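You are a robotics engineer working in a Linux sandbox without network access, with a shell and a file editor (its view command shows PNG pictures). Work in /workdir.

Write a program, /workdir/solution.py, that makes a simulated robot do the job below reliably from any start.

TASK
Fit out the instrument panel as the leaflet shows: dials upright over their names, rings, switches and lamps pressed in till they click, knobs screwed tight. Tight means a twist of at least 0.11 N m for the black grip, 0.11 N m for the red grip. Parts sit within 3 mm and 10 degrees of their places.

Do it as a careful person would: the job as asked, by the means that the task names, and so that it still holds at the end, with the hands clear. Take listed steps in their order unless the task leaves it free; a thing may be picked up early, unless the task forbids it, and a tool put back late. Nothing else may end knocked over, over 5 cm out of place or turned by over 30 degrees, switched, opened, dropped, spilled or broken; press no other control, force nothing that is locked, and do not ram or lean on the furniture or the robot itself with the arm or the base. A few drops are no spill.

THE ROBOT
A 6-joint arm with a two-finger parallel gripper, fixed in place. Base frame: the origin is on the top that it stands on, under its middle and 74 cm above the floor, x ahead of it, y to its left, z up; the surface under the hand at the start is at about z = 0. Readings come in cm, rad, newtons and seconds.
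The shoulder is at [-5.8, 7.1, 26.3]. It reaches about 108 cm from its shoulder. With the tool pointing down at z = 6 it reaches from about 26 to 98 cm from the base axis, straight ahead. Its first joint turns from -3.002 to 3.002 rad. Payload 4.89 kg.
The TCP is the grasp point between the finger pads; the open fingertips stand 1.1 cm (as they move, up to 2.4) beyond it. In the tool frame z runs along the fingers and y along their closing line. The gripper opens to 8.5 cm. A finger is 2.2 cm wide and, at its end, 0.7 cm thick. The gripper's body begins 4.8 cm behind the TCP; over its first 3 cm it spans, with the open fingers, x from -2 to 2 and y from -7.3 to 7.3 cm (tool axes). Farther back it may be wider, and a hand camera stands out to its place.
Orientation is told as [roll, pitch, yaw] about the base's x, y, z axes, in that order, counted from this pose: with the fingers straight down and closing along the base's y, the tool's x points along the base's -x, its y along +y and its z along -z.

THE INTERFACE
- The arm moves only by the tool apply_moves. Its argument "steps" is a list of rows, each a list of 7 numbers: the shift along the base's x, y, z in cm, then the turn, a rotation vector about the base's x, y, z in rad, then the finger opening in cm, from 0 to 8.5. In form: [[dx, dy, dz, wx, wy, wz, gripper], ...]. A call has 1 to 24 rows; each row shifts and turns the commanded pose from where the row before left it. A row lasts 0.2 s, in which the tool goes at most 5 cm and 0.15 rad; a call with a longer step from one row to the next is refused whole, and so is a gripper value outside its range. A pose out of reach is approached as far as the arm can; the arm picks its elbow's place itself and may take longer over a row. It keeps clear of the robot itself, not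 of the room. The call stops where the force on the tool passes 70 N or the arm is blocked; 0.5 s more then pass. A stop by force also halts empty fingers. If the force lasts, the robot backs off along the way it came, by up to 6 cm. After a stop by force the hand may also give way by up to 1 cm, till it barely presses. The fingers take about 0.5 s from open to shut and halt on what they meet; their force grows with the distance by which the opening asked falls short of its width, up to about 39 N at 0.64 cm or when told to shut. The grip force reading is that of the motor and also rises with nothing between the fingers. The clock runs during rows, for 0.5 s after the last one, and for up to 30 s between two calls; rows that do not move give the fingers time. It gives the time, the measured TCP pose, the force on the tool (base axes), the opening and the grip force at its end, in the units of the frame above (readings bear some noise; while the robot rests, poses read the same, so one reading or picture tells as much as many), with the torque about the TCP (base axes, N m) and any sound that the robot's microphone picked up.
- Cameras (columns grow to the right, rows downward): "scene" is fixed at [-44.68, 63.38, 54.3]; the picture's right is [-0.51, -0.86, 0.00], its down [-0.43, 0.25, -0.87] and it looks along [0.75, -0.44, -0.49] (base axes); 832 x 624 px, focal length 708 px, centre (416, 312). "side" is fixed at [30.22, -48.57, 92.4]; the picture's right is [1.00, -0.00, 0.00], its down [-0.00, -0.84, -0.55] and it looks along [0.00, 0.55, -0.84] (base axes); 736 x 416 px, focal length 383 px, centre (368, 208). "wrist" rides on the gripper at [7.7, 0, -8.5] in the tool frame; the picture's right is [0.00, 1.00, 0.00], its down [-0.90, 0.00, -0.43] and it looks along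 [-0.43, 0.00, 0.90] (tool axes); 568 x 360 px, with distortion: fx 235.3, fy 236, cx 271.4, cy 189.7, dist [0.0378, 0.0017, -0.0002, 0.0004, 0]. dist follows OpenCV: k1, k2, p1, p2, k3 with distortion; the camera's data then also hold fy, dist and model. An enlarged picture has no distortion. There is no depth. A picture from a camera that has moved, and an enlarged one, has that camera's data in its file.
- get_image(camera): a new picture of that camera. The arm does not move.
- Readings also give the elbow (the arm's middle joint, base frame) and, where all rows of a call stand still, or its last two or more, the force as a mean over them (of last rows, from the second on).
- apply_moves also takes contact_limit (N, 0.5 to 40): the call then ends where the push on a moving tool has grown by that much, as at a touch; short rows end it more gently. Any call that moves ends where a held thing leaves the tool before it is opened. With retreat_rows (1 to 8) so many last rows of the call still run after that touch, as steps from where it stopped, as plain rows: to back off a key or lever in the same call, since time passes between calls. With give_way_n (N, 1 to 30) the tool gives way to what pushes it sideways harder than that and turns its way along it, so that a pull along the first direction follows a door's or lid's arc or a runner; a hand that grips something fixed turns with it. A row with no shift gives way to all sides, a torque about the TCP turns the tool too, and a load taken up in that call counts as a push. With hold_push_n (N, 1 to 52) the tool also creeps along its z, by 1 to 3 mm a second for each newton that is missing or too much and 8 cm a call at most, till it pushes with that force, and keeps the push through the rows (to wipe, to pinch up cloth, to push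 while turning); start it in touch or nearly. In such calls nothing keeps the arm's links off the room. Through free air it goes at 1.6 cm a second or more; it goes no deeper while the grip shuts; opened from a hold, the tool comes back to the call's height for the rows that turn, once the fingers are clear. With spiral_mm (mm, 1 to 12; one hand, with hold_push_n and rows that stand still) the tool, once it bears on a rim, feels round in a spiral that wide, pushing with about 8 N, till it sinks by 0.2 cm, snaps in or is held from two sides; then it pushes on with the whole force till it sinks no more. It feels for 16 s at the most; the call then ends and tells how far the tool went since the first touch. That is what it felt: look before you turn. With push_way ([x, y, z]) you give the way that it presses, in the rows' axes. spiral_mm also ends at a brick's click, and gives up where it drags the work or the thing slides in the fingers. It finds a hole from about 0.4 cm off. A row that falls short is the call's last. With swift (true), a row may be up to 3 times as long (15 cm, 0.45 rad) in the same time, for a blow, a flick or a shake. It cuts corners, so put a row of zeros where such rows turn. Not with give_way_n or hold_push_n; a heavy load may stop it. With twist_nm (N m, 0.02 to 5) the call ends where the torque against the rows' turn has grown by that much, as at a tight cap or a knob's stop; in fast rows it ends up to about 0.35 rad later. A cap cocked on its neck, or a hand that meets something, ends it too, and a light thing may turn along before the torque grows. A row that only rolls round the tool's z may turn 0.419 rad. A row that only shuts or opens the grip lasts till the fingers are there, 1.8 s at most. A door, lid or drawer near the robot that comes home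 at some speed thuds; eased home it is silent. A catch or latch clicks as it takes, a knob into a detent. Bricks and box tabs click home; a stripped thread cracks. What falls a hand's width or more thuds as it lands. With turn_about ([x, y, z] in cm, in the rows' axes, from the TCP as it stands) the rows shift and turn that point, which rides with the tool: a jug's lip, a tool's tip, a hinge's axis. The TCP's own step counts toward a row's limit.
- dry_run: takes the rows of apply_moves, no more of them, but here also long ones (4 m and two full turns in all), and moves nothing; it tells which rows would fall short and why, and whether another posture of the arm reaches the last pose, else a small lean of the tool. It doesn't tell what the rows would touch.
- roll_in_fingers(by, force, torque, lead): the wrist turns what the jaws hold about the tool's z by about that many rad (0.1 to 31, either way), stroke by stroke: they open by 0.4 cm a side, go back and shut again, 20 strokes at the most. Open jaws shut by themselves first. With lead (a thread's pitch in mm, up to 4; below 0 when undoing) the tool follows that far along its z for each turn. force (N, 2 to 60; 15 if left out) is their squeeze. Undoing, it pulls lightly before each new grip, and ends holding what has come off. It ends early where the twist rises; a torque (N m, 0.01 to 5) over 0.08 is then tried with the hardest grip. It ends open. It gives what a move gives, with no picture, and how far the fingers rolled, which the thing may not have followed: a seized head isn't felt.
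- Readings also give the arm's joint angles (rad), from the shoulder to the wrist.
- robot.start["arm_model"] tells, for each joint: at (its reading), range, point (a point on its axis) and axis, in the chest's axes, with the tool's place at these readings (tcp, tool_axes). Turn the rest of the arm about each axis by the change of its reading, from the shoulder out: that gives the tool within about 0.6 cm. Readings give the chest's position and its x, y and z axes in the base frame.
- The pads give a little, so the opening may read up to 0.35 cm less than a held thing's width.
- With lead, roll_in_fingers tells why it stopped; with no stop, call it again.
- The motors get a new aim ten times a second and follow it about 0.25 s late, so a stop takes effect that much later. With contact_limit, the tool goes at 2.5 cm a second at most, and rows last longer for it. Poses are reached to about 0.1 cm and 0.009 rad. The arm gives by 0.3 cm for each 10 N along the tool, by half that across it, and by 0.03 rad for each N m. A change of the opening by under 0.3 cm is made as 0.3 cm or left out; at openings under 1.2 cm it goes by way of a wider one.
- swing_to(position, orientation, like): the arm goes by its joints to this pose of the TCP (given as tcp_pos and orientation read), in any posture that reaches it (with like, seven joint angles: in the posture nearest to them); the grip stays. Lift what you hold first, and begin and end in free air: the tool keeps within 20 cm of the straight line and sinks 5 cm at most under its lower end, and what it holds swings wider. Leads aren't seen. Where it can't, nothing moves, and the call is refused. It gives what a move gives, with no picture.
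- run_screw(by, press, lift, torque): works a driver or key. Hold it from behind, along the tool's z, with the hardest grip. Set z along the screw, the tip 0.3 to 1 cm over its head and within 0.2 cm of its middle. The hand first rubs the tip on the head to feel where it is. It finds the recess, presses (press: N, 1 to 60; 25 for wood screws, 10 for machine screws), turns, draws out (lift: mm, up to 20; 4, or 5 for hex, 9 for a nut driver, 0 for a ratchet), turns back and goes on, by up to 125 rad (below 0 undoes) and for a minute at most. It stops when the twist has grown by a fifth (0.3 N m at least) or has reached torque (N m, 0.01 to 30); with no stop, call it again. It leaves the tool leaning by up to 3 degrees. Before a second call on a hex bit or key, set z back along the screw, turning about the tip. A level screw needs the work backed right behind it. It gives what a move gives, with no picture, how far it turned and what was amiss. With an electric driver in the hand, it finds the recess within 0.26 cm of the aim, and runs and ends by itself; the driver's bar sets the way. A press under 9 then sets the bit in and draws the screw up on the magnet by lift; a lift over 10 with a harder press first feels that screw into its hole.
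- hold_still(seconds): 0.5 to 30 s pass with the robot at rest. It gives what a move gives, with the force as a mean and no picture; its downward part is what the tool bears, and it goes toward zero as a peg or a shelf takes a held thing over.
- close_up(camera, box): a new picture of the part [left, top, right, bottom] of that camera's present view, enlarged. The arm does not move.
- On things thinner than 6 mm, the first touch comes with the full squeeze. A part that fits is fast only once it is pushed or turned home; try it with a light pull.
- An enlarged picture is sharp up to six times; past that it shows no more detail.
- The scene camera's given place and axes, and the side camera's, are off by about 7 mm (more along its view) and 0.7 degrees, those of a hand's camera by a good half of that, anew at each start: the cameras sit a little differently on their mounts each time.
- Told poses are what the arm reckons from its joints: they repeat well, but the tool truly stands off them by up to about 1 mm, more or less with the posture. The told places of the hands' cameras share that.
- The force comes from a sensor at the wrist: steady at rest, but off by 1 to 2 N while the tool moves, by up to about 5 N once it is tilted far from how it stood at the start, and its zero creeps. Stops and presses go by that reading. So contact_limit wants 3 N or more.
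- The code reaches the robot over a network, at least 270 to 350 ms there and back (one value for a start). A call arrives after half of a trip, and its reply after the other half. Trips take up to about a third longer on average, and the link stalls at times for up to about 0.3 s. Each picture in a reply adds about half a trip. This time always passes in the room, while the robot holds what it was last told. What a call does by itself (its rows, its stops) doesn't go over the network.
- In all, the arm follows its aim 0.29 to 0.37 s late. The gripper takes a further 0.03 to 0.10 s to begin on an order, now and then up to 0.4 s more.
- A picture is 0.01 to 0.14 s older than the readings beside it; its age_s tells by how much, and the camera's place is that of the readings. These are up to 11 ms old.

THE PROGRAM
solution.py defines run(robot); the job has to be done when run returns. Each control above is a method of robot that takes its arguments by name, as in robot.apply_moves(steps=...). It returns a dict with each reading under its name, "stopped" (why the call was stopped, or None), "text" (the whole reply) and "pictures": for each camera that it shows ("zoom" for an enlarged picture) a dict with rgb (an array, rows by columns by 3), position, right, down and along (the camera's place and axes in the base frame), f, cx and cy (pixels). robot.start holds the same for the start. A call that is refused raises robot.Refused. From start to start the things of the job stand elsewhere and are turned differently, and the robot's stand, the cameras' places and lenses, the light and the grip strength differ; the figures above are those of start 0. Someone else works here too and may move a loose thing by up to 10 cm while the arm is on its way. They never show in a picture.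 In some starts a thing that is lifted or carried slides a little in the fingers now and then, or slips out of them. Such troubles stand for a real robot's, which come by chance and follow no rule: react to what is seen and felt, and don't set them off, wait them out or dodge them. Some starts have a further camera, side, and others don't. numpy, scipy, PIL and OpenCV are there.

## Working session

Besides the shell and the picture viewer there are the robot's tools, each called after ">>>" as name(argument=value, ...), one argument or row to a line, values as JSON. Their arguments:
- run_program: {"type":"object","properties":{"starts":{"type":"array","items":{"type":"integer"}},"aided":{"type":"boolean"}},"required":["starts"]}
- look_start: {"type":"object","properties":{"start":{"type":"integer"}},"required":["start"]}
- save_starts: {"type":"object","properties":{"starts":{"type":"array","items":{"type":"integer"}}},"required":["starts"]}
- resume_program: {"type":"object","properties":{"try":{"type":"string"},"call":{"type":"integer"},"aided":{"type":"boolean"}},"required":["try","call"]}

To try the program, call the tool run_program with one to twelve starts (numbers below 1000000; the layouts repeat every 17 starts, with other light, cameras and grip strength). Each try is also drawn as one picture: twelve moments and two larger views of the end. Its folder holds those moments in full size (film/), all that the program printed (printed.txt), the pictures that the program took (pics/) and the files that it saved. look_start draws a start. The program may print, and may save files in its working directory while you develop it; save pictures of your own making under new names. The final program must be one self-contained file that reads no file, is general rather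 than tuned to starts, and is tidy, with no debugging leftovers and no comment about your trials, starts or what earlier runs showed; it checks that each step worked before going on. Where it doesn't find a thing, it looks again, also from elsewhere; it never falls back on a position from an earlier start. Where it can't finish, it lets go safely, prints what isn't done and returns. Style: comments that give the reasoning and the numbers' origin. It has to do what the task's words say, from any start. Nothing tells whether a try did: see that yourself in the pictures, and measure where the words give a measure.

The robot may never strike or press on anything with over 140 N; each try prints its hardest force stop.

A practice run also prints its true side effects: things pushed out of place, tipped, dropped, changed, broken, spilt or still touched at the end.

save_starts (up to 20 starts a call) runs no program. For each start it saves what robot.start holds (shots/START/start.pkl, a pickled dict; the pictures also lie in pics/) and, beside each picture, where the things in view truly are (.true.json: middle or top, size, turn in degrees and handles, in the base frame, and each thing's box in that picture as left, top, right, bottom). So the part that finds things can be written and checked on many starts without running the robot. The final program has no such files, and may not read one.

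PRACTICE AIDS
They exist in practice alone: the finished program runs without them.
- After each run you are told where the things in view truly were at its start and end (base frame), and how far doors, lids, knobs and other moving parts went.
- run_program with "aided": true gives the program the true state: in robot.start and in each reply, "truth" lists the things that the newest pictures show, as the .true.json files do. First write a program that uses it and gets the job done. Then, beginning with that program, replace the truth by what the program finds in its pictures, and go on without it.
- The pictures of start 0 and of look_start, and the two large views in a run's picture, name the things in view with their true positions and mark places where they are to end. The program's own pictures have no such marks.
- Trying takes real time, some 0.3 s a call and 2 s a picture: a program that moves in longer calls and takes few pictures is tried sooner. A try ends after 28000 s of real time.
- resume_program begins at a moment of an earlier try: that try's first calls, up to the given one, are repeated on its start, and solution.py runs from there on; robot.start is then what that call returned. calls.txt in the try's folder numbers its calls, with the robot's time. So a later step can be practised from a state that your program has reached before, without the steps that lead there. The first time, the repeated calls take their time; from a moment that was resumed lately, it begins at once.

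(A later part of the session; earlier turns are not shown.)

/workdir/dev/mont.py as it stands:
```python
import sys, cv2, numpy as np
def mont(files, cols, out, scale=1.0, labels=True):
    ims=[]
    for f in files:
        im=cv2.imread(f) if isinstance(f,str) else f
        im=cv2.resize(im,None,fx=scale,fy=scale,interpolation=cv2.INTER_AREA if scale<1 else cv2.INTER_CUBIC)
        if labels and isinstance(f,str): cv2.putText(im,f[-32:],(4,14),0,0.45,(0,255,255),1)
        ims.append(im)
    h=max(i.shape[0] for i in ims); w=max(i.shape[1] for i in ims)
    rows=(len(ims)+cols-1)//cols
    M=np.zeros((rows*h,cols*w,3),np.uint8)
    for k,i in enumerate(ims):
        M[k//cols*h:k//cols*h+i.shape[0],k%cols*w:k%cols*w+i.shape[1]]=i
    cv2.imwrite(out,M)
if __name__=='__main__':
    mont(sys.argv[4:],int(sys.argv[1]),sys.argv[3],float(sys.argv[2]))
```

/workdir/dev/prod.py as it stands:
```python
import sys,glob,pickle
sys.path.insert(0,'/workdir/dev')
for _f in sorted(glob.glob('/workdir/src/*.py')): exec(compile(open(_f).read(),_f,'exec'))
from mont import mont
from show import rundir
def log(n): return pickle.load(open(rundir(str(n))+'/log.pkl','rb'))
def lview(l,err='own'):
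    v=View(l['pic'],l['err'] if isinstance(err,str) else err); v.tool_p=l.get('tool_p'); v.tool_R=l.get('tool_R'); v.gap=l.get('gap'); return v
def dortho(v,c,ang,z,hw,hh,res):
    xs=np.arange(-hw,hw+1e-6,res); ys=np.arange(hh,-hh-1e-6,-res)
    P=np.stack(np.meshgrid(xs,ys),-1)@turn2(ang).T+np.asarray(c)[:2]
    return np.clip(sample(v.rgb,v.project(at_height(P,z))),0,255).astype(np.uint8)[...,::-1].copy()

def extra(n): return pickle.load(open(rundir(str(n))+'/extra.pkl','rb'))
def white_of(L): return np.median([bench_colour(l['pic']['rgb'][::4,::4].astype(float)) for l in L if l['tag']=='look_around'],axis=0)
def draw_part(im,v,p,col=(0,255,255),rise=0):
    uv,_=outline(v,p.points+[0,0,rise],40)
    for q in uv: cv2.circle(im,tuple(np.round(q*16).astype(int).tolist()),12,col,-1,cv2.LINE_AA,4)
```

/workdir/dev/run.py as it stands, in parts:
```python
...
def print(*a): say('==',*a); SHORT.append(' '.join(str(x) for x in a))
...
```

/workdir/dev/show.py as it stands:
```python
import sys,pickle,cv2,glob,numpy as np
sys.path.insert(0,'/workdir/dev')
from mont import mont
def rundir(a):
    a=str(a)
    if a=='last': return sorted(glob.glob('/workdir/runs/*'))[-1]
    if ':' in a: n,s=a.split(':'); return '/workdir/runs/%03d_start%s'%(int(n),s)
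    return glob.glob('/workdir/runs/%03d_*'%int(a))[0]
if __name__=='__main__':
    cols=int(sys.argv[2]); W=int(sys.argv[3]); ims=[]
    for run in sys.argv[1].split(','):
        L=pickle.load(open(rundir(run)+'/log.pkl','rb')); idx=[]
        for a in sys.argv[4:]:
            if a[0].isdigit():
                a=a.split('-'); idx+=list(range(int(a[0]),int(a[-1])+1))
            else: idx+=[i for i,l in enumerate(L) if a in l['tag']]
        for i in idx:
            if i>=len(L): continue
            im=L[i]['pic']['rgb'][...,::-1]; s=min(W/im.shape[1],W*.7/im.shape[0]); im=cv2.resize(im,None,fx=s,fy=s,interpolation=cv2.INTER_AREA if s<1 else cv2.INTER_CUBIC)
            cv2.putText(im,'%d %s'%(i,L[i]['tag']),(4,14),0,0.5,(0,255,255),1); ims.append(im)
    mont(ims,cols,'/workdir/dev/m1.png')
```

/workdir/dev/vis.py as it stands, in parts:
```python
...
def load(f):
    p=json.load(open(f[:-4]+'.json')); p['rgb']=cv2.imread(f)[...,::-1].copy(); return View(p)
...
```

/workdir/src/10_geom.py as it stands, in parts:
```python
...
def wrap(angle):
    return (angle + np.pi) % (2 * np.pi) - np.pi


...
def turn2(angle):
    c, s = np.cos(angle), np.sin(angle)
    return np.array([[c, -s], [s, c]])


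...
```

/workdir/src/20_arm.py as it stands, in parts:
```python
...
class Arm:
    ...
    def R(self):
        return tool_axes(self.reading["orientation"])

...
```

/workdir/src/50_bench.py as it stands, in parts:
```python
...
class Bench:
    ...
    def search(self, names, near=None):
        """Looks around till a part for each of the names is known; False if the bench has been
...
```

>>> run_program(
  starts=[1016,1011,1006,1013,1009,1004,1012,1019],
  aided=true,
)

```text
start 1016: the program crashed; ended at 743 s after 461 calls; force stops 0; side effects: ip switch0 is still touched; picture: runs/014_start1016/film.png
truly, at the start (base frame, cm): fuel gauge middle [33.8, 35.0, 1.7], turned -76.0 degrees; speed gauge middle [12.4, 32.3, 1.7], turned -88.0 degrees; horizon gauge middle [34.0, 46.1, 1.7], turned -85.0 degrees; altitude gauge middle [27.3, 53.5, 1.7], turned -26.0 degrees; engine gauge middle [20.3, 41.6, 1.7], turned -82.0 degrees; starter key middle [43.5, -22.0, 2.6], turned -90.0 degrees; bezel ring middle [17.2, -5.2, 0.8], turned -90.0 degrees; bezel ring middle [22.8, -14.2, 0.8], turned -70.0 degrees; bezel ring middle [19.4, -34.1, 0.8], turned -101.0 degrees; bezel ring middle [39.1, -9.9, 0.8], turned -62.0 degrees; bezel ring middle [29.2, -26.5, 0.8], turned -66.0 degrees; toggle middle [43.5, 46.5, 2.6], turned -90.0 degrees; toggle middle [43.5, 42.0, 2.6], turned -90.0 degrees; toggle middle [43.5, 37.5, 2.6], turned -90.0 degrees; red lens middle [43.5, -26.5, 2.4], turned -90.0 degrees; green lens middle [43.5, -17.5, 2.4], turned -90.0 degrees
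truly, at the end (base frame, cm): fuel gauge middle [33.7, 23.7, 3.5], turned -89.0 degrees; speed gauge middle [39.5, 17.8, 3.5], turned -90.0 degrees; horizon gauge middle [40.7, 10.0, 3.5], turned -90.0 degrees; altitude gauge middle [39.4, 2.2, 3.5], turned -90.0 degrees; engine gauge middle [33.6, -3.7, 3.5], turned -90.0 degrees; starter key middle [43.5, -22.0, 2.6], turned -90.0 degrees; bezel ring middle [33.7, -3.7, 4.8], turned -75.0 degrees; bezel ring middle [40.7, 10.0, 4.8], turned -25.0 degrees; bezel ring middle [39.5, 2.2, 4.8], turned 33.0 degrees; bezel ring middle [33.7, 23.7, 4.8], turned 43.0 degrees; bezel ring middle [39.5, 17.8, 4.8], turned -52.0 degrees; toggle middle [28.9, 34.4, 29.0], turned 44.0 degrees; toggle middle [28.5, 14.5, 4.5], turned -90.0 degrees; toggle middle [43.5, 37.5, 2.6], turned -90.0 degrees; red lens middle [43.5, -26.5, 2.4], turned -90.0 degrees; green lens middle [43.5, -17.5, 2.4], turned -90.0 degrees
Traceback (most recent call last):
  File "solution.py", line 1610, in run
    try: work(Spy(robot))
         ~~~~^^^^^^^^^^^^
  File "solution.py", line 1543, in work
    fitter.fit(name, bench.panel.to_base(seat))
    ~~~~~~~~~~^^^^^^^^^^^^^^^^^^^^^^^^^^^^^^^^^
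  File "solution.py", line 1496, in fit
    way = self.go_above(self.ways_to_seat(self.held, self.grasp, seat))
  File "solution.py", line 1266, in go_above
    if self.mover.reach(way.back[-1], way.posture, gap, then):
       ~~~~~~~~~~~~~~~~^^^^^^^^^^^^^^^^^^^^^^^^^^^^^^^^^^^^^^
  File "solution.py", line 529, in reach
    if posture != self.arm.posture and (next(homes, None) is None or not self.swing()):
                                                                         ~~~~~~~~~~^^
  File "solution.py", line 560, in swing
    reply = self.arm.call("swing_to", position=p.tolist(), orientation=orientation.tolist(),
  File "solution.py", line 1560, in call
    r=_call(self,name,**k)
  File "solution.py", line 292, in call
    reply = getattr(self.robot, name)(**arguments)
  File "solution.py", line 1590, in g
    CALLS[0]+=1; r=f(**k); LAST[0]=r; return r
                   ~^^^^^
Refused: it found no way there; nothing moved

start 1011: the program crashed; ended at 763 s after 513 calls; force stops 1, the hardest at 73 N; side effects: ip black knob is still touched; picture: runs/014_start1011/film.png
truly, at the start (base frame, cm): fuel gauge middle [14.4, 34.5, 1.7], turned 2.0 degrees; speed gauge middle [4.2, 18.8, 1.7], turned -105.0 degrees; horizon gauge middle [9.0, 26.5, 1.7], turned -36.0 degrees; altitude gauge middle [-12.1, 33.2, 1.7], turned 26.0 degrees; engine gauge middle [1.3, 35.0, 1.7], turned -65.0 degrees; starter key middle [60.5, 1.1, 2.6], turned -45.0 degrees; bezel ring middle [40.2, -8.5, 0.8], turned -65.0 degrees; bezel ring middle [45.8, -15.7, 0.8], turned -10.0 degrees; bezel ring middle [55.6, -22.1, 0.8], turned -64.0 degrees; bezel ring middle [49.6, 6.5, 0.8], turned -62.0 degrees; bezel ring middle [54.6, -10.1, 0.8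], turned -41.0 degrees; toggle middle [12.0, 49.5, 2.6], turned -45.0 degrees; toggle middle [15.2, 46.3, 2.6], turned -45.0 degrees; toggle middle [18.4, 43.1, 2.6], turned -45.0 degrees; red lens middle [63.6, -2.1, 2.4], turned -45.0 degrees; green lens middle [57.3, 4.2, 2.4], turned -45.0 degrees
truly, at the end (base frame, cm): fuel gauge middle [21.2, 26.5, 3.5], turned -44.0 degrees; speed gauge middle [29.4, 26.4, 3.5], turned -45.0 degrees; horizon gauge middle [35.8, 21.7, 3.5], turned -45.0 degrees; altitude gauge middle [40.5, 15.4, 3.5], turned -45.0 degrees; engine gauge middle [40.6, 7.1, 3.5], turned -45.0 degrees; starter key middle [60.5, 1.1, 2.6], turned -45.0 degrees; bezel ring middle [35.9, 21.7, 4.8], turned 24.0 degrees; bezel ring middle [40.6, 7.1, 4.8], turned 19.0 degrees; bezel ring middle [40.5, 15.3, 4.8], turned -34.0 degrees; bezel ring middle [21.2, 26.4, 4.8], turned -13.0 degrees; bezel ring middle [29.5, 26.4, 4.8], turned 64.0 degrees; toggle middle [24.0, 16.3, 4.5], turned -45.0 degrees; toggle middle [30.4, 9.9, 4.5], turned -45.0 degrees; toggle middle [27.2, 13.1, 4.5], turned -45.0 degrees; red lens middle [27.6, 19.8, 4.3], turned -30.0 degrees; green lens middle [33.9, 13.4, 4.3], turned -1.0 degrees
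Traceback (most recent call last):
  File "solution.py", line 1610, in run
    try: work(Spy(robot))
         ~~~~^^^^^^^^^^^^
  File "solution.py", line 1543, in work
    fitter.fit(name, bench.panel.to_base(seat))
    ~~~~~~~~~~^^^^^^^^^^^^^^^^^^^^^^^^^^^^^^^^^
  File "solution.py", line 1496, in fit
    way = self.go_above(self.ways_to_seat(self.held, self.grasp, seat))
  File "solution.py", line 1266, in go_above
    if self.mover.reach(way.back[-1], way.posture, gap, then):
       ~~~~~~~~~~~~~~~~^^^^^^^^^^^^^^^^^^^^^^^^^^^^^^^^^^^^^^
  File "solution.py", line 529, in reach
    if posture != self.arm.posture and (next(homes, None) is None or not self.swing()):
                                                                         ~~~~~~~~~~^^
  File "solution.py", line 560, in swing
    reply = self.arm.call("swing_to", position=p.tolist(), orientation=orientation.tolist(),
  File "solution.py", line 1560, in call
    r=_call(self,name,**k)
  File "solution.py", line 292, in call
    reply = getattr(self.robot, name)(**arguments)
  File "solution.py", line 1590, in g
    CALLS[0]+=1; r=f(**k); LAST[0]=r; return r
                   ~^^^^^
Refused: it found no way there; nothing moved

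start 1006: the program ran to its end; ended at 109 s after 62 calls; force stops 0; side effects: ip fuel is still touched; picture: runs/014_start1006/film.png
truly, at the start (base frame, cm): fuel gauge middle [76.3, -28.9, 1.7], turned -153.0 degrees; speed gauge middle [77.0, -11.8, 1.7], turned 164.0 degrees; horizon gauge middle [85.3, -29.4, 1.7], turned 155.0 degrees; altitude gauge middle [98.4, -18.5, 1.7], turned -101.0 degrees; engine gauge middle [89.6, -11.5, 1.7], turned 170.0 degrees; starter key middle [23.0, -38.5, 2.6], turned 180.0 degrees; bezel ring middle [42.2, -8.5, 0.8], turned 145.0 degrees; bezel ring middle [25.2, -10.0, 0.8], turned -148.0 degrees; bezel ring middle [24.8, -20.5, 0.8], turned -143.0 degrees; bezel ring middle [31.0, -30.2, 0.8], turned -175.0 degrees; bezel ring middle [18.0, -30.9, 0.8], turned 159.0 degrees; toggle middle [91.5, -38.5, 2.6], turned 180.0 degrees; toggle middle [87.0, -38.5, 2.6], turned 180.0 degrees; toggle middle [82.5, -38.5, 2.6], turned 180.0 degrees; red lens middle [18.5, -38.5, 2.4], turned 180.0 degrees; green lens middle [27.5, -38.5, 2.4], turned 180.0 degrees
truly, at the end (base frame, cm): fuel gauge middle [55.0, -28.5, 16.7], turned -81.0 degrees; speed gauge middle [77.0, -11.8, 1.7], turned 164.0 degrees; horizon gauge middle [85.3, -29.4, 1.7], turned 155.0 degrees; altitude gauge middle [98.4, -18.5, 1.7], turned -101.0 degrees; engine gauge middle [89.6, -11.5, 1.7], turned 170.0 degrees; starter key middle [23.0, -38.5, 2.6], turned 180.0 degrees; bezel ring middle [42.2, -8.5, 0.8], turned 145.0 degrees; bezel ring middle [25.2, -10.0, 0.8], turned -148.0 degrees; bezel ring middle [24.8, -20.5, 0.8], turned -143.0 degrees; bezel ring middle [31.0, -30.2, 0.8], turned -175.0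 degrees; bezel ring middle [18.0, -30.9, 0.8], turned 159.0 degrees; toggle middle [91.5, -38.5, 2.6], turned 180.0 degrees; toggle middle [87.0, -38.5, 2.6], turned 180.0 degrees; toggle middle [82.5, -38.5, 2.6], turned 180.0 degrees; red lens middle [18.5, -38.5, 2.4], turned 180.0 degrees; green lens middle [27.5, -38.5, 2.4], turned 180.0 degrees

start 1013: the program ran to its end; ended at 1264 s after 617 calls; force stops 0; side effects: none; picture: runs/014_start1013/film.png
truly, at the start (base frame, cm): fuel gauge middle [34.6, 73.5, 1.7], turned -68.0 degrees; speed gauge middle [26.7, 75.4, 1.7], turned -93.0 degrees; horizon gauge middle [33.2, 83.2, 1.7], turned -96.0 degrees; altitude gauge middle [26.3, 91.8, 1.7], turned -61.0 degrees; engine gauge middle [15.1, 80.9, 1.7], turned -136.0 degrees; starter key middle [43.5, 18.0, 2.6], turned -90.0 degrees; bezel ring middle [17.9, 25.6, 0.8], turned -111.0 degrees; bezel ring middle [19.8, 15.7, 0.8], turned -109.0 degrees; bezel ring middle [34.4, 5.8, 0.8], turned -91.0 degrees; bezel ring middle [31.8, 24.0, 0.8], turned -63.0 degrees; bezel ring middle [35.6, 14.6, 0.8], turned -86.0 degrees; toggle middle [43.5, 86.5, 2.6], turned -90.0 degrees; toggle middle [43.5, 82.0, 2.6], turned -90.0 degrees; toggle middle [43.5, 77.5, 2.6], turned -90.0 degrees; red lens middle [43.5, 13.5, 2.4], turned -90.0 degrees; green lens middle [43.5, 22.5, 2.4], turned -90.0 degrees
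truly, at the end (base frame, cm): fuel gauge middle [33.7, 63.7, 3.5], turned -89.0 degrees; speed gauge middle [39.5, 57.8, 3.5], turned -90.0 degrees; horizon gauge middle [40.7, 50.0, 3.5], turned -90.0 degrees; altitude gauge middle [39.5, 42.2, 3.5], turned -91.0 degrees; engine gauge middle [33.7, 36.3, 3.5], turned -90.0 degrees; starter key middle [33.4, 50.0, 4.9], turned -90.0 degrees; bezel ring middle [33.7, 36.3, 4.8], turned -111.0 degrees; bezel ring middle [39.5, 42.2, 4.8], turned -94.0 degrees; bezel ring middle [40.7, 50.0, 4.8], turned 14.0 degrees; bezel ring middle [33.7, 63.7, 4.8], turned -48.0 degrees; bezel ring middle [39.5, 57.8, 4.8], turned 5.0 degrees; toggle middle [28.5, 45.5, 4.5], turned -90.0 degrees; toggle middle [28.5, 50.0, 4.5], turned -90.0 degrees; toggle middle [28.5, 54.5, 4.5], turned -90.0 degrees; red lens middle [33.5, 54.5, 4.3], turned 0.0 degrees; green lens middle [33.5, 45.5, 4.3], turned -30.0 degrees

start 1009: the program ran to its end; ended at 1226 s after 592 calls; force stops 1, the hardest at 84 N; side effects: none; picture: runs/014_start1009/film.png
truly, at the start (base frame, cm): fuel gauge middle [43.3, 19.5, 1.7], turned -54.0 degrees; speed gauge middle [20.5, 19.5, 1.7], turned -141.0 degrees; horizon gauge middle [35.3, 26.7, 1.7], turned -88.0 degrees; altitude gauge middle [12.0, 36.1, 1.7], turned -64.0 degrees; engine gauge middle [24.7, 28.1, 1.7], turned -92.0 degrees; starter key middle [43.5, -32.0, 2.6], turned -90.0 degrees; bezel ring middle [16.8, -12.3, 0.8], turned -92.0 degrees; bezel ring middle [19.5, -22.3, 0.8], turned -56.0 degrees; bezel ring middle [12.6, -34.1, 0.8], turned -93.0 degrees; bezel ring middle [43.9, -17.3, 0.8], turned -99.0 degrees; bezel ring middle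 [35.1, -34.8, 0.8], turned -53.0 degrees; toggle middle [43.5, 36.5, 2.6], turned -90.0 degrees; toggle middle [43.5, 32.0, 2.6], turned -90.0 degrees; toggle middle [43.5, 27.5, 2.6], turned -90.0 degrees; red lens middle [43.5, -36.5, 2.4], turned -90.0 degrees; green lens middle [43.5, -27.5, 2.4], turned -90.0 degrees
truly, at the end (base frame, cm): fuel gauge middle [33.6, 13.7, 3.5], turned -90.0 degrees; speed gauge middle [39.5, 7.9, 3.5], turned -91.0 degrees; horizon gauge middle [40.7, 0.0, 3.5], turned -90.0 degrees; altitude gauge middle [39.5, -7.8, 3.5], turned -89.0 degrees; engine gauge middle [33.7, -13.7, 3.5], turned -92.0 degrees; starter key middle [33.4, 0.0, 4.9], turned -90.0 degrees; bezel ring middle [33.7, -13.7, 4.8], turned -64.0 degrees; bezel ring middle [39.5, 7.8, 4.8], turned 94.0 degrees; bezel ring middle [39.5, -7.8, 4.8], turned 31.0 degrees; bezel ring middle [40.7, 0.0, 4.8], turned -55.0 degrees; bezel ring middle [33.7, 13.7, 4.8], turned 83.0 degrees; toggle middle [28.5, 0.0, 4.5], turned -90.0 degrees; toggle middle [28.5, -4.5, 4.5], turned -90.0 degrees; toggle middle [28.5, 4.5, 4.5], turned -90.0 degrees; red lens middle [33.5, 4.5, 4.3], turned -91.0 degrees; green lens middle [33.5, -4.5, 4.3], turned -105.0 degrees

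start 1004: the program crashed; ended at 634 s after 413 calls; force stops 0; side effects: ip switch0 is still touched; picture: runs/014_start1004/film.png
truly, at the start (base frame, cm): fuel gauge middle [39.7, 31.5, 1.7], turned -77.0 degrees; speed gauge middle [18.2, 21.8, 1.7], turned -89.0 degrees; horizon gauge middle [34.3, 42.6, 1.7], turned -80.0 degrees; altitude gauge middle [16.7, 51.8, 1.7], turned -14.0 degrees; engine gauge middle [12.7, 38.9, 1.7], turned -82.0 degrees; starter key middle [43.5, -22.0, 2.6], turned -90.0 degrees; bezel ring middle [19.2, -3.7, 0.8], turned -75.0 degrees; bezel ring middle [22.0, -18.1, 0.8], turned -111.0 degrees; bezel ring middle [13.8, -28.8, 0.8], turned -97.0 degrees; bezel ring middle [35.2, -14.0, 0.8], turned -81.0 degrees; bezel ring middle [26.8, -27.9, 0.8], turned -81.0 degrees; toggle middle [43.5, 46.5, 2.6], turned -90.0 degrees; toggle middle [43.5, 42.0, 2.6], turned -90.0 degrees; toggle middle [43.5, 37.5, 2.6], turned -90.0 degrees; red lens middle [43.5, -26.5, 2.4], turned -90.0 degrees; green lens middle [43.5, -17.5, 2.4], turned -90.0 degrees
truly, at the end (base frame, cm): fuel gauge middle [33.7, 23.7, 3.5], turned -89.0 degrees; speed gauge middle [39.5, 17.8, 3.5], turned -90.0 degrees; horizon gauge middle [40.7, 10.0, 3.5], turned -90.0 degrees; altitude gauge middle [39.5, 2.1, 3.5], turned -90.0 degrees; engine gauge middle [33.7, -3.7, 3.5], turned -90.0 degrees; starter key middle [43.5, -22.0, 2.6], turned -90.0 degrees; bezel ring middle [33.7, -3.7, 4.8], turned -75.0 degrees; bezel ring middle [40.7, 10.0, 4.8], turned -66.0 degrees; bezel ring middle [39.5, 2.2, 4.8], turned 8.0 degrees; bezel ring middle [33.7, 23.7, 4.8], turned 9.0 degrees; bezel ring middle [39.5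, 17.8, 4.8], turned -51.0 degrees; toggle middle [28.9, 34.5, 29.1], turned 44.0 degrees; toggle middle [28.5, 10.0, 4.5], turned -90.0 degrees; toggle middle [28.5, 14.5, 4.5], turned -90.0 degrees; red lens middle [43.5, -26.5, 2.4], turned -90.0 degrees; green lens middle [43.5, -17.5, 2.4], turned -90.0 degrees
Traceback (most recent call last):
  File "solution.py", line 1610, in run
    try: work(Spy(robot))
         ~~~~^^^^^^^^^^^^
  File "solution.py", line 1543, in work
    fitter.fit(name, bench.panel.to_base(seat))
    ~~~~~~~~~~^^^^^^^^^^^^^^^^^^^^^^^^^^^^^^^^^
  File "solution.py", line 1496, in fit
    way = self.go_above(self.ways_to_seat(self.held, self.grasp, seat))
  File "solution.py", line 1266, in go_above
    if self.mover.reach(way.back[-1], way.posture, gap, then):
       ~~~~~~~~~~~~~~~~^^^^^^^^^^^^^^^^^^^^^^^^^^^^^^^^^^^^^^
  File "solution.py", line 529, in reach
    if posture != self.arm.posture and (next(homes, None) is None or not self.swing()):
                                                                         ~~~~~~~~~~^^
  File "solution.py", line 560, in swing
    reply = self.arm.call("swing_to", position=p.tolist(), orientation=orientation.tolist(),
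  File "solution.py", line 1560, in call
    r=_call(self,name,**k)
  File "solution.py", line 292, in call
    reply = getattr(self.robot, name)(**arguments)
  File "solution.py", line 1590, in g
    CALLS[0]+=1; r=f(**k); LAST[0]=r; return r
                   ~^^^^^
Refused: it found no way there; nothing moved

start 1012: the program ran to its end; ended at 151 s after 72 calls; force stops 0; side effects: ip speed is still touched; picture: runs/014_start1012/film.png
truly, at the start (base frame, cm): fuel gauge middle [18.6, 34.1, 1.7], turned -23.0 degrees; speed gauge middle [0.8, 15.8, 1.7], turned -50.0 degrees; horizon gauge middle [7.3, 23.7, 1.7], turned -49.0 degrees; altitude gauge middle [-9.1, 42.8, 1.7], turned 34.0 degrees; engine gauge middle [6.3, 36.3, 1.7], turned -65.0 degrees; starter key middle [60.5, 1.0, 2.6], turned -45.0 degrees; bezel ring middle [32.8, -9.0, 0.8], turned -65.0 degrees; bezel ring middle [41.5, -20.6, 0.8], turned -16.0 degrees; bezel ring middle [48.3, -13.9, 0.8], turned -43.0 degrees; bezel ring middle [47.1, 3.7, 0.8], turned -80.0 degrees; bezel ring middle [42.5, -5.0, 0.8], turned -44.0 degrees; toggle middle [12.0, 49.5, 2.6], turned -45.0 degrees; toggle middle [15.2, 46.3, 2.6], turned -45.0 degrees; toggle middle [18.4, 43.1, 2.6], turned -45.0 degrees; red lens middle [63.6, -2.1, 2.4], turned -45.0 degrees; green lens middle [57.3, 4.2, 2.4], turned -45.0 degrees
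truly, at the end (base frame, cm): fuel gauge middle [21.2, 26.4, 3.5], turned -44.0 degrees; speed gauge middle [0.8, 15.8, 8.6], turned -50.0 degrees; horizon gauge middle [7.3, 23.7, 1.7], turned -49.0 degrees; altitude gauge middle [-9.1, 42.8, 1.7], turned 34.0 degrees; engine gauge middle [6.3, 36.3, 1.7], turned -65.0 degrees; starter key middle [60.5, 1.0, 2.6], turned -45.0 degrees; bezel ring middle [32.8, -9.0, 0.8], turned -65.0 degrees; bezel ring middle [41.5, -20.6, 0.8], turned -16.0 degrees; bezel ring middle [48.3, -13.9, 0.8], turned -43.0 degrees; bezel ring middle [47.1, 3.7, 0.8], turned -80.0 degrees; bezel ring middle [42.5, -5.0, 0.8], turned -44.0 degrees; toggle middle [12.0, 49.5, 2.6], turned -45.0 degrees; toggle middle [15.2, 46.3, 2.6], turned -45.0 degrees; toggle middle [18.4, 43.1, 2.6], turned -45.0 degrees; red lens middle [63.6, -2.1, 2.4], turned -45.0 degrees; green lens middle [57.3, 4.2, 2.4], turned -45.0 degrees

start 1019: the program ran to its end; ended at 1177 s after 571 calls; force stops 1, the hardest at 93 N; side effects: none; picture: runs/014_start1019/film.png
truly, at the start (base frame, cm): fuel gauge middle [18.7, 33.8, 1.7], turned -28.0 degrees; speed gauge middle [4.7, 17.3, 1.7], turned -77.0 degrees; horizon gauge middle [7.5, 30.1, 1.7], turned -49.0 degrees; altitude gauge middle [-9.9, 32.6, 1.7], turned -3.0 degrees; engine gauge middle [5.2, 41.8, 1.7], turned -85.0 degrees; starter key middle [60.5, 1.1, 2.6], turned -45.0 degrees; bezel ring middle [32.6, -10.2, 0.8], turned -67.0 degrees; bezel ring middle [43.3, -5.9, 0.8], turned -44.0 degrees; bezel ring middle [49.3, -17.6, 0.8], turned -63.0 degrees; bezel ring middle [51.1, 7.2, 0.8], turned -83.0 degrees; bezel ring middle [57.5, -5.1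, 0.8], turned -49.0 degrees; toggle middle [12.0, 49.5, 2.6], turned -45.0 degrees; toggle middle [15.2, 46.3, 2.6], turned -45.0 degrees; toggle middle [18.4, 43.1, 2.6], turned -45.0 degrees; red lens middle [63.6, -2.1, 2.4], turned -45.0 degrees; green lens middle [57.3, 4.2, 2.4], turned -45.0 degrees
truly, at the end (base frame, cm): fuel gauge middle [21.2, 26.5, 3.5], turned -44.0 degrees; speed gauge middle [29.5, 26.4, 3.5], turned -45.0 degrees; horizon gauge middle [35.9, 21.7, 3.5], turned -45.0 degrees; altitude gauge middle [40.5, 15.3, 3.5], turned -44.0 degrees; engine gauge middle [40.6, 7.1, 3.5], turned -46.0 degrees; starter key middle [30.8, 16.6, 4.9], turned -45.0 degrees; bezel ring middle [40.6, 7.1, 4.8], turned -52.0 degrees; bezel ring middle [21.2, 26.4, 4.8], turned -14.0 degrees; bezel ring middle [40.5, 15.3, 4.8], turned 12.0 degrees; bezel ring middle [29.5, 26.4, 4.8], turned -39.0 degrees; bezel ring middle [35.9, 21.7, 4.8], turned -49.0 degrees; toggle middle [24.0, 16.3, 4.5], turned -45.0 degrees; toggle middle [30.4, 9.9, 4.5], turned -45.0 degrees; toggle middle [27.2, 13.1, 4.5], turned -45.0 degrees; red lens middle [27.6, 19.8, 4.3], turned 30.0 degrees; green lens middle [33.9, 13.4, 4.3], turned 0.0 degrees
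```

```bash
cd /workdir; for s in 1006 1012; do echo "=== $s"; tail -5 runs/014_start$s/short.txt; grep -v "pic " runs/014_start$s/trace.txt | tail -12 | cut -c1-230; done; echo; for s in 1011 1009 1019; do echo "=== $s"; grep -B4 -A5 -i "passed\|70 N\|force stop\|blocked" runs/014_start$s/trace.txt | grep -v "pic " | cut -c1-250; done
```

```text
=== 1006
  seen fuel gauge [ 76.24 -28.89] -154 0.97 lean 0.0 1
  in hand score 0.94 0.77 at grip [ 0.02 -0.04] slid [-0.5 -0.1] turn -3.3
  spiral from 0.61
  seated 0.65 moved [0.01 0.15] off [-0.04  0.11]
!! it did not go into its seat
#55 apply settle/seat t 92.7 p [68.72, -28.7, 8.61] o [0.003, 0.0, 2.951] F [-0.7, -0.5, -0.1] T [0.08, -0.11, 0.01] gap 4.72 45.8 
#56 apply settle/seat t 94.1 p [68.65, -28.77, 8.59] o [0.003, 0.0, 2.951] F [-0.5, 0.0, -0.1] T [0.01, -0.07, 0.01] gap 4.72 45.9 
#57 apply seat/fit t 96.9 p [68.68, -28.78, 6.79] o [0.003, 0.0, 2.951] F [0.0, -0.7, 0.7] T [0.09, -0.05, 0.01] gap 4.72 45.4 {'contact_limit': 5}
    >> stopped in row 10: the force on the tool changed by as much as was asked
==   spiral from 0.61
#58 apply seat/fit t 102.6 p [68.66, -28.62, 6.83] o [0.014, 0.007, 2.972] F [-0.95, 0.36, 7.19] T [0.02, 0.06, -0.01] gap 4.72 45.6 {'hold_push_n': 10, 'spiral_mm': 4, 'push_way': [0, 0, -1]}
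    >> the tool went since the first touch: [-0.05, 0.18, 0.03]
    >> stopped in row 3: it sank and bears again, or is held from two sides; the commanded pose is now the measured one
==   seated 0.65 moved [0.01 0.15] off [-0.04  0.11]
#59 apply rise/seat t 104.0 p [68.62, -28.61, 9.45] o [0.0, 0.005, 2.972] F [-0.2, -0.2, -1.2] T [0.03, -0.03, -0.02] gap 4.72 45.5 
== !! it did not go into its seat
#61 apply follow/reach t 108.3 p [54.98, -28.51, 20.01] o [0.0, 0.002, -1.573] F [0.3, -0.1, -0.7] T [0.04, 0.05, -0.02] gap 4.72 45.4 
=== 1012
  check fuel gauge [ 0.   -0.05] 0.0 0.97
speed gauge 100.6 1
  seen speed gauge [ 0.81 15.72] -50 0.92 lean 0.5 1
  set down
!! there is no place to set it down
==   check fuel gauge [ 0.   -0.05] 0.0 0.97
== speed gauge 100.6 1
#62 apply follow/reach t 105.1 p [0.87, 16.04, 11.58] o [0.004, 0.499, 1.578] F [-0.4, -0.9, -0.8] T [0.1, -0.05, 0.03] gap 8.53 0.1 
==   seen speed gauge [ 0.81 15.72] -50 0.92 lean 0.5 1
#65 apply grip/pick t 108.5 p [0.77, 16.07, 11.57] o [0.005, 0.499, 1.578] F [-0.62, -0.84, -0.97] T [0.04, -0.08, 0.03] gap 6.12 0.0 
#66 apply grip/pick t 112.7 p [0.8, 16.08, 4.57] o [0.005, 0.499, 1.578] F [-0.8, -0.8, -0.7] T [0.07, -0.1, 0.05] gap 6.12 0.0 {'contact_limit': 7}
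#67 apply settle/grip t 114.1 p [0.8, 16.08, 4.58] o [0.005, 0.497, 1.578] F [-0.73, -0.69, -0.78] T [0.05, -0.06, 0.04] gap 6.12 0.1 
#68 apply jaws/grip t 115.9 p [0.81, 16.12, 4.6] o [0.003, 0.497, 1.578] F [-0.84, -0.79, -0.22] T [0.02, -0.09, 0.03] gap 4.79 41.0 
#70 apply grip/pick t 118.3 p [0.8, 16.06, 6.59] o [0.003, 0.497, 1.578] F [-1.1, -0.8, -1.7] T [0.06, -0.16, 0.04] gap 4.79 40.4 
#71 apply back_out/grip t 120.1 p [0.8, 16.07, 11.52] o [0.003, 0.497, 1.578] F [-0.93, -1.2, -1.26] T [-0.01, -0.1, 0.02] gap 4.79 40.7 
==   set down
== !! there is no place to set it down

=== 1011
==   in hand score 0.73 0.89 at grip [0.11 0.02] slid [0. 0.] turn 0.4
#57 apply settle/seat t 93.9 p [21.18, 26.33, 8.62] o [0.002, 0.0, 1.532] F [-1.0, -0.2, 0.4] T [0.03, -0.14, 0.01] gap 4.76 43.9 
#58 apply seat/fit t 97.3 p [21.22, 26.37, 6.17] o [0.002, 0.0, 1.532] F [-0.8, 0.4, -0.4] T [-0.06, -0.12, 0.0] gap 4.76 43.6 {'contact_limit': 5}
    >> stopped in row 11: the force on the tool passed its limit at 73 N (the readings are from after the stop); the commanded pose is now the measured one
==   seated 0.02 moved [0.04 0.04] off [0.06 0.03]
#59 apply jaws/let_go t 98.9 p [21.22, 26.37, 6.16] o [0.002, 0.0, 1.532] F [-0.7, 0.49, -0.02] T [-0.06, -0.08, 0.0] gap 5.72 0.0 
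#60 apply rise/fit t 100.2 p [21.22, 26.36, 10.52] o [0.0, -0.002, 1.532] F [-1.1, 0.2, 0.0] T [-0.01, -0.16, -0.01] gap 5.72 0.0 
==   check fuel gauge [0.   0.09] -0.8 0.97
=== 1009
#324 apply seat/fit t 497.3 p [39.54, -7.78, 6.36] o [0.0, 0.0, -0.782] F [-0.3, -0.1, 0.8] T [0.0, -0.06, 0.0] gap 5.48 45.9 {'contact_limit': 5}
    >> stopped in row 8: the force on the tool changed by as much as was asked
==   seated 0.11 moved [-0.05 -0.01] off [ 0.01 -0.05]
#325 apply fit/work t 500.0 p [39.56, -7.82, 6.12] o [0.0, 0.002, -0.783] F [-0.97, 0.89, 12.75] T [-0.07, -0.28, 0.0] gap 5.44 44.4 {'hold_push_n': 16}
    >> stopped in row 6: the force on the tool passed its limit at 84 N (the readings are from after the stop); the commanded pose is now the measured one
==   pushed -0.13 False off [ 0.03 -0.09]
#326 apply ease/fit t 501.5 p [39.6, -7.8, 6.3] o [0.0, 0.0, -0.782] F [-0.3, 0.1, 0.1] T [-0.04, -0.07, 0.02] gap 5.44 44.2 
#327 apply jaws/let_go t 503.3 p [39.63, -7.86, 6.31] o [0.0, 0.0, -0.782] F [-0.26, 0.31, 0.14] T [-0.11, -0.06, 0.02] gap 6.52 0.0 
#328 apply rise/fit t 504.8 p [39.63, -7.84, 10.42] o [0.0, -0.001, -0.782] F [-0.4, 0.2, 0.0] T [-0.04, -0.06, 0.02] gap 6.52 0.1 
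#331 apply follow/reach t 507.3 p [39.63, -7.82, 11.12] o [0.0, 0.0, -0.782] F [-0.4, 0.4, 0.1] T [-0.09, -0.09, 0.02] gap 4.2 0.0 
=== 1019
#82 apply settle/seat t 138.2 p [21.21, 26.48, 8.48] o [0.003, -0.002, 1.304] F [0.2, -0.2, -0.4] T [0.02, 0.05, 0.01] gap 4.75 37.7 
#83 apply settle/seat t 139.6 p [21.21, 26.48, 8.48] o [0.003, -0.002, 1.304] F [0.4, -0.2, 0.1] T [0.02, 0.07, 0.02] gap 4.75 37.6 
#84 apply settle/seat t 141.0 p [21.24, 26.37, 8.46] o [0.004, -0.002, 1.302] F [0.3, 0.0, -0.3] T [0.0, 0.05, 0.01] gap 4.75 37.8 
#85 apply seat/fit t 144.3 p [21.29, 26.43, 6.22] o [-0.003, -0.002, 1.304] F [0.2, 0.6, -0.4] T [-0.06, 0.02, 0.01] gap 4.75 38.2 {'contact_limit': 5}
    >> stopped in row 11: the force on the tool passed its limit at 93 N (the readings are from after the stop); the commanded pose is now the measured one
==   seated 0.13 moved [0.05 0.06] off [0.06 0.01]
#86 apply jaws/let_go t 146.5 p [21.27, 26.41, 6.17] o [0.0, -0.002, 1.304] F [0.07, 0.01, -0.31] T [0.02, 0.05, 0.0] gap 5.72 0.0 
#87 apply rise/fit t 147.9 p [21.26, 26.42, 10.49] o [-0.002, -0.002, 1.304] F [0.0, -0.2, -0.6] T [0.04, 0.01, 0.0] gap 5.72 0.1 
==   check fuel gauge [0.05 0.  ] 0.2 0.97
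```

```bash
cd /workdir && for s in 1016 1011; do echo "=== $s"; grep -v "pic " runs/014_start$s/trace.txt | tail -4 | cut -c1-230; done; cat runs/014_start*/short.txt | grep -c "seen"; grep -h "no grip\|spiral\|set down\|!!" runs/014_start*/short.txt; grep -h "in hand" runs/014_start*/short.txt | awk '{print}' | python3 -c "
import sys,re
for l in sys.stdin:
    m=re.search(r'slid \[ *([-\d.]+) +([-\d.]+) *\]',l)
    if abs(float(m.group(1)))>.15 or abs(float(m.group(2)))>.15: print(l.strip())
"; grep -h "check" runs/014_start*/short.txt | sort -k7 | awk '{printf "%s | ", $0} END {print ""}' | sed 's/  check //g; s/ gauge//g'
```

```text
=== 1016
#459 apply follow/swing t 739.5 p [36.97, 11.33, 19.05] o [-0.002, 0.004, 1.517] F [0.3, 0.7, -0.9] T [-0.09, 0.05, -0.01] gap 1.68 43.9 
    >> hardest press of base, trunk or arm so far: 84 N
#460 swing swing/reach t 742.7 p [29.69, 32.7, 29.53] o [1.276, 0.544, 0.237] F [-4.0, -0.8, -1.9] T [0.4, 0.03, -0.66] gap 1.68 44.3 
    >> hardest press of base, trunk or arm so far: 84 N
=== 1011
#508 apply grip/pick t 751.9 p [68.12, -4.5, 4.51] o [-0.002, 0.006, -0.78] F [-0.6, 0.6, 0.0] T [-0.07, -0.11, -0.03] gap 2.64 43.8 
#509 apply back_out/grip t 753.7 p [68.12, -4.48, 11.56] o [0.002, 0.002, -0.78] F [-0.81, 0.08, 0.13] T [0.02, -0.08, -0.04] gap 2.64 44.2 
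#511 apply follow/swing t 759.6 p [25.4, 26.74, 18.96] o [0.005, -0.002, 2.113] F [0.7, -0.5, 0.7] T [0.07, 0.08, -0.03] gap 2.64 43.9 
#512 swing swing/reach t 762.7 p [7.31, 40.43, 29.58] o [1.278, 0.546, 0.831] F [-2.0, -2.6, 0.2] T [0.02, -0.15, -0.43] gap 2.64 43.3 
106
  spiral from 0.61
!! it did not go into its seat
  spiral from 1.02
  spiral from 1.20
  spiral from 1.18
  set down
!! there is no place to set it down
  no grip True 0.0
  spiral from 0.95
  set down
  spiral from 1.13
  no grip False 2.38
  no grip False 2.97
  no grip False 2.97
  no grip True 0.0
  spiral from 0.70
in hand score 0.94 0.77 at grip [ 0.02 -0.04] slid [-0.5 -0.1] turn -3.3
in hand score 0.49 0.64 at grip [-0.06 -0.11] slid [0.   0.16] turn 5.2
in hand score 0.48 0.37 at grip [-0.02 -0.12] slid [-0.09  0.72] turn 6.9
in hand score 0.57 0.41 at grip [ 0.12 -0.02] slid [0.  0.3] turn 4.6
in hand score 0.55 0.42 at grip [0.03 0.01] slid [0.   0.27] turn 8.6
in hand score 0.46 0.39 at grip [-0.18 -0.26] slid [-0.41  0.14] turn -8.6
in hand score 0.40 0.45 at grip [ 0.12 -0.07] slid [ 1.09 -0.26] turn 70.7
in hand score 0.48 0.45 at grip [ 0.97 -0.36] slid [-0.68  0.31] turn -132.8
in hand score 0.48 0.58 at grip [ 0.03 -0.3 ] slid [-0.02  0.23] turn 15.5
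in hand score 0.55 0.43 at grip [-0.01 -0.03] slid [0.03 0.17] turn 12.6
horizon [-0.09  0.  ] -0.0 0.98 | horizon [ 0.   -0.05] -0.0 0.99 | speed [0.05 0.  ] -0.1 0.94 | fuel [ 0.05 -0.05] -0.1 0.97 | speed [ 0.   -0.05] -0.2 0.96 | horizon [ 0.   -0.05] -0.3 0.97 | engine [-0.05  0.  ] -0.5 0.98 | speed [-0.05  0.  ] -0.6 0.89 | engine [0.05 0.  ] 0.0 0.96 | fuel [ 0.   -0.05] 0.0 0.97 | fuel [ 0.   -0.05] 0.0 0.98 | altitude [ 0.09 -0.05] 0.2 0.94 | altitude [ 0.09 -0.05] 0.2 0.96 | fuel [0.05 0.  ] 0.2 0.97 | horizon [0.05 0.  ] 0.4 0.99 | fuel [0.05 0.14] 0.1 0.89 | speed [0.   0.05] 0.3 0.91 | altitude [-0.09 -0.05] 0.4 0.92 | altitude [-0.05  0.05] -0.4 0.93 | altitude [0. 0.] 0.4 0.94 | altitude [0. 0.] -0.0 0.95 | engine [0.05 0.05] 0.1 0.96 | fuel [0.   0.09] -0.8 0.97 | horizon [0.05 0.09] -0.3 0.97 | speed [0. 0.] -0.4 0.97 | speed [0. 0.] -0.5 0.97 | engine [-0.05 -0.05] 0.3 0.98 | engine [0.   0.05] 0.3 0.98 | engine [0.09 0.05] -0.6 0.98 | fuel [0.05 0.05] 0.1 0.98 | horizon [0.09 0.05] 0.6 0.98 | 
```

```bash
cd /workdir && grep -l "hardest press" runs/01[34]_*/trace.txt; grep -m1 -B14 -A8 "hardest press" runs/014_start1016/trace.txt | grep -v "pic " | cut -c1-230; for f in runs/014_*/short.txt; do grep -H -B2 -A3 "no grip" $f | cut -c15-140; done
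```

```text
runs/014_start1016/trace.txt
#371 apply press/fit t 602.7 p [33.7, -3.81, 7.76] o [0.002, -0.002, -2.874] F [0.13, 0.16, 20.69] T [0.02, -0.08, 0.02] gap 4.09 4.4 {'hold_push_n': 24}
    >> heard: snap
==   pressed 24 0.03 True
#372 apply rise/press t 603.9 p [33.67, -3.76, 10.14] o [-0.003, 0.004, -2.874] F [-0.2, 0.3, -0.1] T [-0.03, -0.01, -0.01] gap 4.22 0.1 
    >> stopped in row 2: the held thing left the tool; the commanded pose is now the measured one
#373 apply rise/press t 605.3 p [33.66, -3.79, 10.38] o [-0.005, 0.004, -2.874] F [-0.1, 0.3, -0.2] T [-0.04, -0.01, 0.0] gap 4.22 0.1 
== toggle 605.3 -1
#376 apply follow/reach t 609.7 p [43.46, 37.52, 11.72] o [-0.002, -0.002, 3.14] F [-0.5, 0.0, 0.0] T [0.0, -0.09, 0.0] gap 8.51 0.0 
==   seen toggle [43.5  37.51] -90 0.70 lean 0.0 -1
#379 apply grip/pick t 613.7 p [43.54, 37.56, 11.72] o [-0.004, -0.002, 3.142] F [-0.19, 0.19, 0.05] T [-0.06, -0.05, -0.01] gap 2.38 0.0 
#380 apply grip/pick t 615.0 p [43.77, 37.66, 7.94] o [-0.009, 0.007, 3.142] F [0.1, 0.2, 0.1] T [-0.02, 0.01, 0.01] gap 2.38 0.0 
    >> the forearm leant on something, up to 31 N
    >> hardest press of base, trunk or arm so far: 31 N
#381 apply grip/pick t 617.6 p [43.89, 38.07, 8.31] o [-0.021, 0.029, 3.142] F [0.3, 0.2, -0.5] T [-0.03, 0.04, -0.01] gap 2.38 0.1 {'contact_limit': 7}
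    >> the forearm leant on something, up to 85 N
    >> hardest press of base, trunk or arm so far: 84 N
    >> stopped in row 5: the arm was blocked (forearm on something outside); the commanded pose is now the measured one
==   no grip False 2.38
#382 apply jaws/grip t 619.2 p [43.88, 38.07, 8.32] o [-0.021, 0.029, 3.142] F [0.41, 0.15, -0.41] T [-0.04, 0.04, -0.02] gap 2.38 0.0 
    >> hardest press of base, trunk or arm so far: 84 N
#383 apply back_out/grip t 620.9 p [43.48, 37.47, 11.64] o [-0.002, 0.003, -3.141] F [-0.69, -0.05, -0.39] T [-0.01, -0.11, -0.01] gap 2.38 0.0 
1013/short.txt-speed gauge 103.9 1
1013/short.txt-  seen speed gauge [26.58 75.37] -93 0.94 lean 0.0 1
1013/short.txt:  no grip True 0.0
1013/short.txt-  seen fuel gauge [26.37 75.68] 86 0.30 lean 0.0 1
1013/short.txt-  seen speed gauge [34.9  70.97] -88 0.96 lean 0.0 1
1013/short.txt-  in hand score 0.72 0.58 at grip [ 0.06 -0.01] slid [-0.03 -0.06] turn -0.4
1016/short.txt-toggle 605.3 -1
1016/short.txt-  seen toggle [43.5  37.51] -90 0.70 lean 0.0 -1
1016/short.txt:  no grip False 2.38
1016/short.txt-  seen toggle [43.51 42.03] -90 0.68 lean 0.0 -1
1016/short.txt-  in hand score 0.48 0.58 at grip [ 0.03 -0.3 ] slid [-0.02  0.23] turn 15.5
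1016/short.txt-  seated 0.13 moved [0.04 0.04] off [ 0.02 -0.03]

1016/short.txt-toggle 675.1 -1
1016/short.txt-  seen toggle [43.51 37.53] -90 0.70 lean 0.0 -1
1016/short.txt:  no grip False 2.97
1016/short.txt-  seen toggle [43.53 37.54] -90 0.70 lean 0.0 -1
1016/short.txt:  no grip False 2.97
1016/short.txt-  seen toggle [43.52 46.51] -90 0.67 lean 0.0 1
1019/short.txt-fuel gauge 85.1 1
1019/short.txt-  seen fuel gauge [18.73 33.78] -29 0.97 lean 0.0 1
1019/short.txt:  no grip True 0.0
1019/short.txt-  seen altitude gauge [18.98 33.83] 137 0.45 lean 0.0 1
1019/short.txt-  seen fuel gauge [11.33 37.12] -29 0.95 lean 0.0 1
1019/short.txt-  in hand score 0.84 0.85 at grip [-0.05 -0.01] slid [-0.01  0.04] turn -0.4
```

```bash
cd /workdir && cat > dev/held.py <<'EOF'
# truth of the part nearest the TCP, in the level heading frame, for each logged picture
from prod import *
L=log(sys.argv[1]); a,b=(map(int,sys.argv[2].split('-')) if len(sys.argv)>2 else (0,len(L)))
for i,l in enumerate(L):
    if not a<=i<=b or not l.get('truth'): continue
    t=min(l['truth'],key=lambda t:np.linalg.norm(np.array(t['centre'])-l['tool_p']))
    d=np.array(t['centre'])-l['tool_p']; R=l['tool_R']; h=np.arctan2(-R[0,1],R[1,1])
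    if np.linalg.norm(d)<5.5: print(i,l['tag'],l['t'],t['name'],(turn2(-h)@d[:2]).round(2),round(d[2],2),'yaw',round(np.degrees(wrap(np.radians(t['yaw'])-h)),1),'tilt',t.get('tilt'),'gap',l['gap'])
EOF
python3 dev/held.py 14:1006; grep -v "pic " runs/014_start1006/trace.txt | sed -n '/^== fuel/,$p' | head -18 | cut -c1-200; python3 dev/show.py 14:1006 4 400 11-14 >/dev/null; python3 - <<'EOF'
import pickle
L=pickle.load(open('/workdir/runs/014_start1006/log.pkl','rb')); print([(i,l['tag']) for i,l in enumerate(L)][8:])
EOF
```

```text
13 close_look None fuel gauge [-0.05  0.04] -2.69 yaw 12.2 tilt 0 gap 4.76
14 close_look None fuel gauge [0.01 0.03] -3.34 yaw 8.9 tilt 0 gap 4.72
15 work None fuel gauge [0.01 0.03] -3.33 yaw 9.1 tilt 0 gap 4.72
== fuel gauge 66.7 1
#39 apply follow/reach t 72.3 p [76.26, -28.98, 11.3] o [0.0, 0.001, -2.885] F [-0.3, -0.1, -0.4] T [0.02, -0.03, 0.01] gap 8.5 0.0 
==   seen fuel gauge [ 76.24 -28.89] -154 0.97 lean 0.0 1
#42 apply grip/pick t 75.7 p [76.25, -28.95, 11.28] o [0.002, 0.002, -2.883] F [-0.31, -0.14, -0.36] T [0.02, -0.06, 0.0] gap 6.12 0.1 
#43 apply grip/pick t 76.9 p [76.26, -28.85, 7.14] o [0.0, 0.002, -2.883] F [-0.7, -0.2, -0.3] T [0.02, -0.1, 0.02] gap 6.12 0.1 
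#44 apply grip/pick t 79.3 p [76.27, -28.89, 4.34] o [0.0, 0.002, -2.883] F [-0.4, -0.2, 0.5] T [0.04, -0.07, 0.02] gap 6.12 0.0 {'contact_limit': 7}
#45 apply settle/grip t 80.7 p [76.27, -28.89, 4.35] o [0.002, 0.002, -2.883] F [-0.38, -0.18, 0.35] T [0.05, -0.06, 0.01] gap 6.12 0.0 
#46 apply jaws/grip t 82.5 p [76.27, -28.88, 4.38] o [0.002, 0.002, -2.883] F [-0.28, 0.06, 0.56] T [-0.03, 0.01, 0.01] gap 4.76 46.0 
#48 apply grip/pick t 84.7 p [76.25, -28.89, 6.31] o [0.002, 0.002, -2.883] F [-0.2, -0.1, -1.2] T [0.02, -0.02, -0.01] gap 4.76 45.6 
#49 apply back_out/grip t 86.5 p [76.24, -28.83, 11.26] o [0.002, 0.002, -2.883] F [-0.44, 0.11, -0.79] T [-0.01, -0.05, -0.02] gap 4.76 45.6 
#52 apply follow/reach t 89.5 p [68.67, -28.71, 9.43] o [0.003, 0.0, 2.951] F [-0.5, -0.1, -0.3] T [0.02, -0.08, 0.01] gap 4.72 45.0 
==   in hand score 0.94 0.77 at grip [ 0.02 -0.04] slid [-0.5 -0.1] turn -3.3
#54 apply settle/seat t 91.3 p [68.72, -28.7, 8.6] o [0.003, 0.0, 2.951] F [-0.8, -0.8, -0.2] T [0.11, -0.11, 0.01] gap 4.72 45.6 
#55 apply settle/seat t 92.7 p [68.72, -28.7, 8.61] o [0.003, 0.0, 2.951] F [-0.7, -0.5, -0.1] T [0.08, -0.11, 0.01] gap 4.72 45.8 
#56 apply settle/seat t 94.1 p [68.65, -28.77, 8.59] o [0.003, 0.0, 2.951] F [-0.5, 0.0, -0.1] T [0.01, -0.07, 0.01] gap 4.72 45.9 
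#57 apply seat/fit t 96.9 p [68.68, -28.78, 6.79] o [0.003, 0.0, 2.951] F [0.0, -0.7, 0.7] T [0.09, -0.05, 0.01] gap 4.72 45.4 {'contact_limit': 5}
    >> stopped in row 10: the force on the tool changed by as much as was asked
==   spiral from 0.61
[(8, 'look'), (9, 'look'), (10, 'look'), (11, 'look'), (12, 'close_look'), (13, 'close_look'), (14, 'close_look'), (15, 'work')]
```

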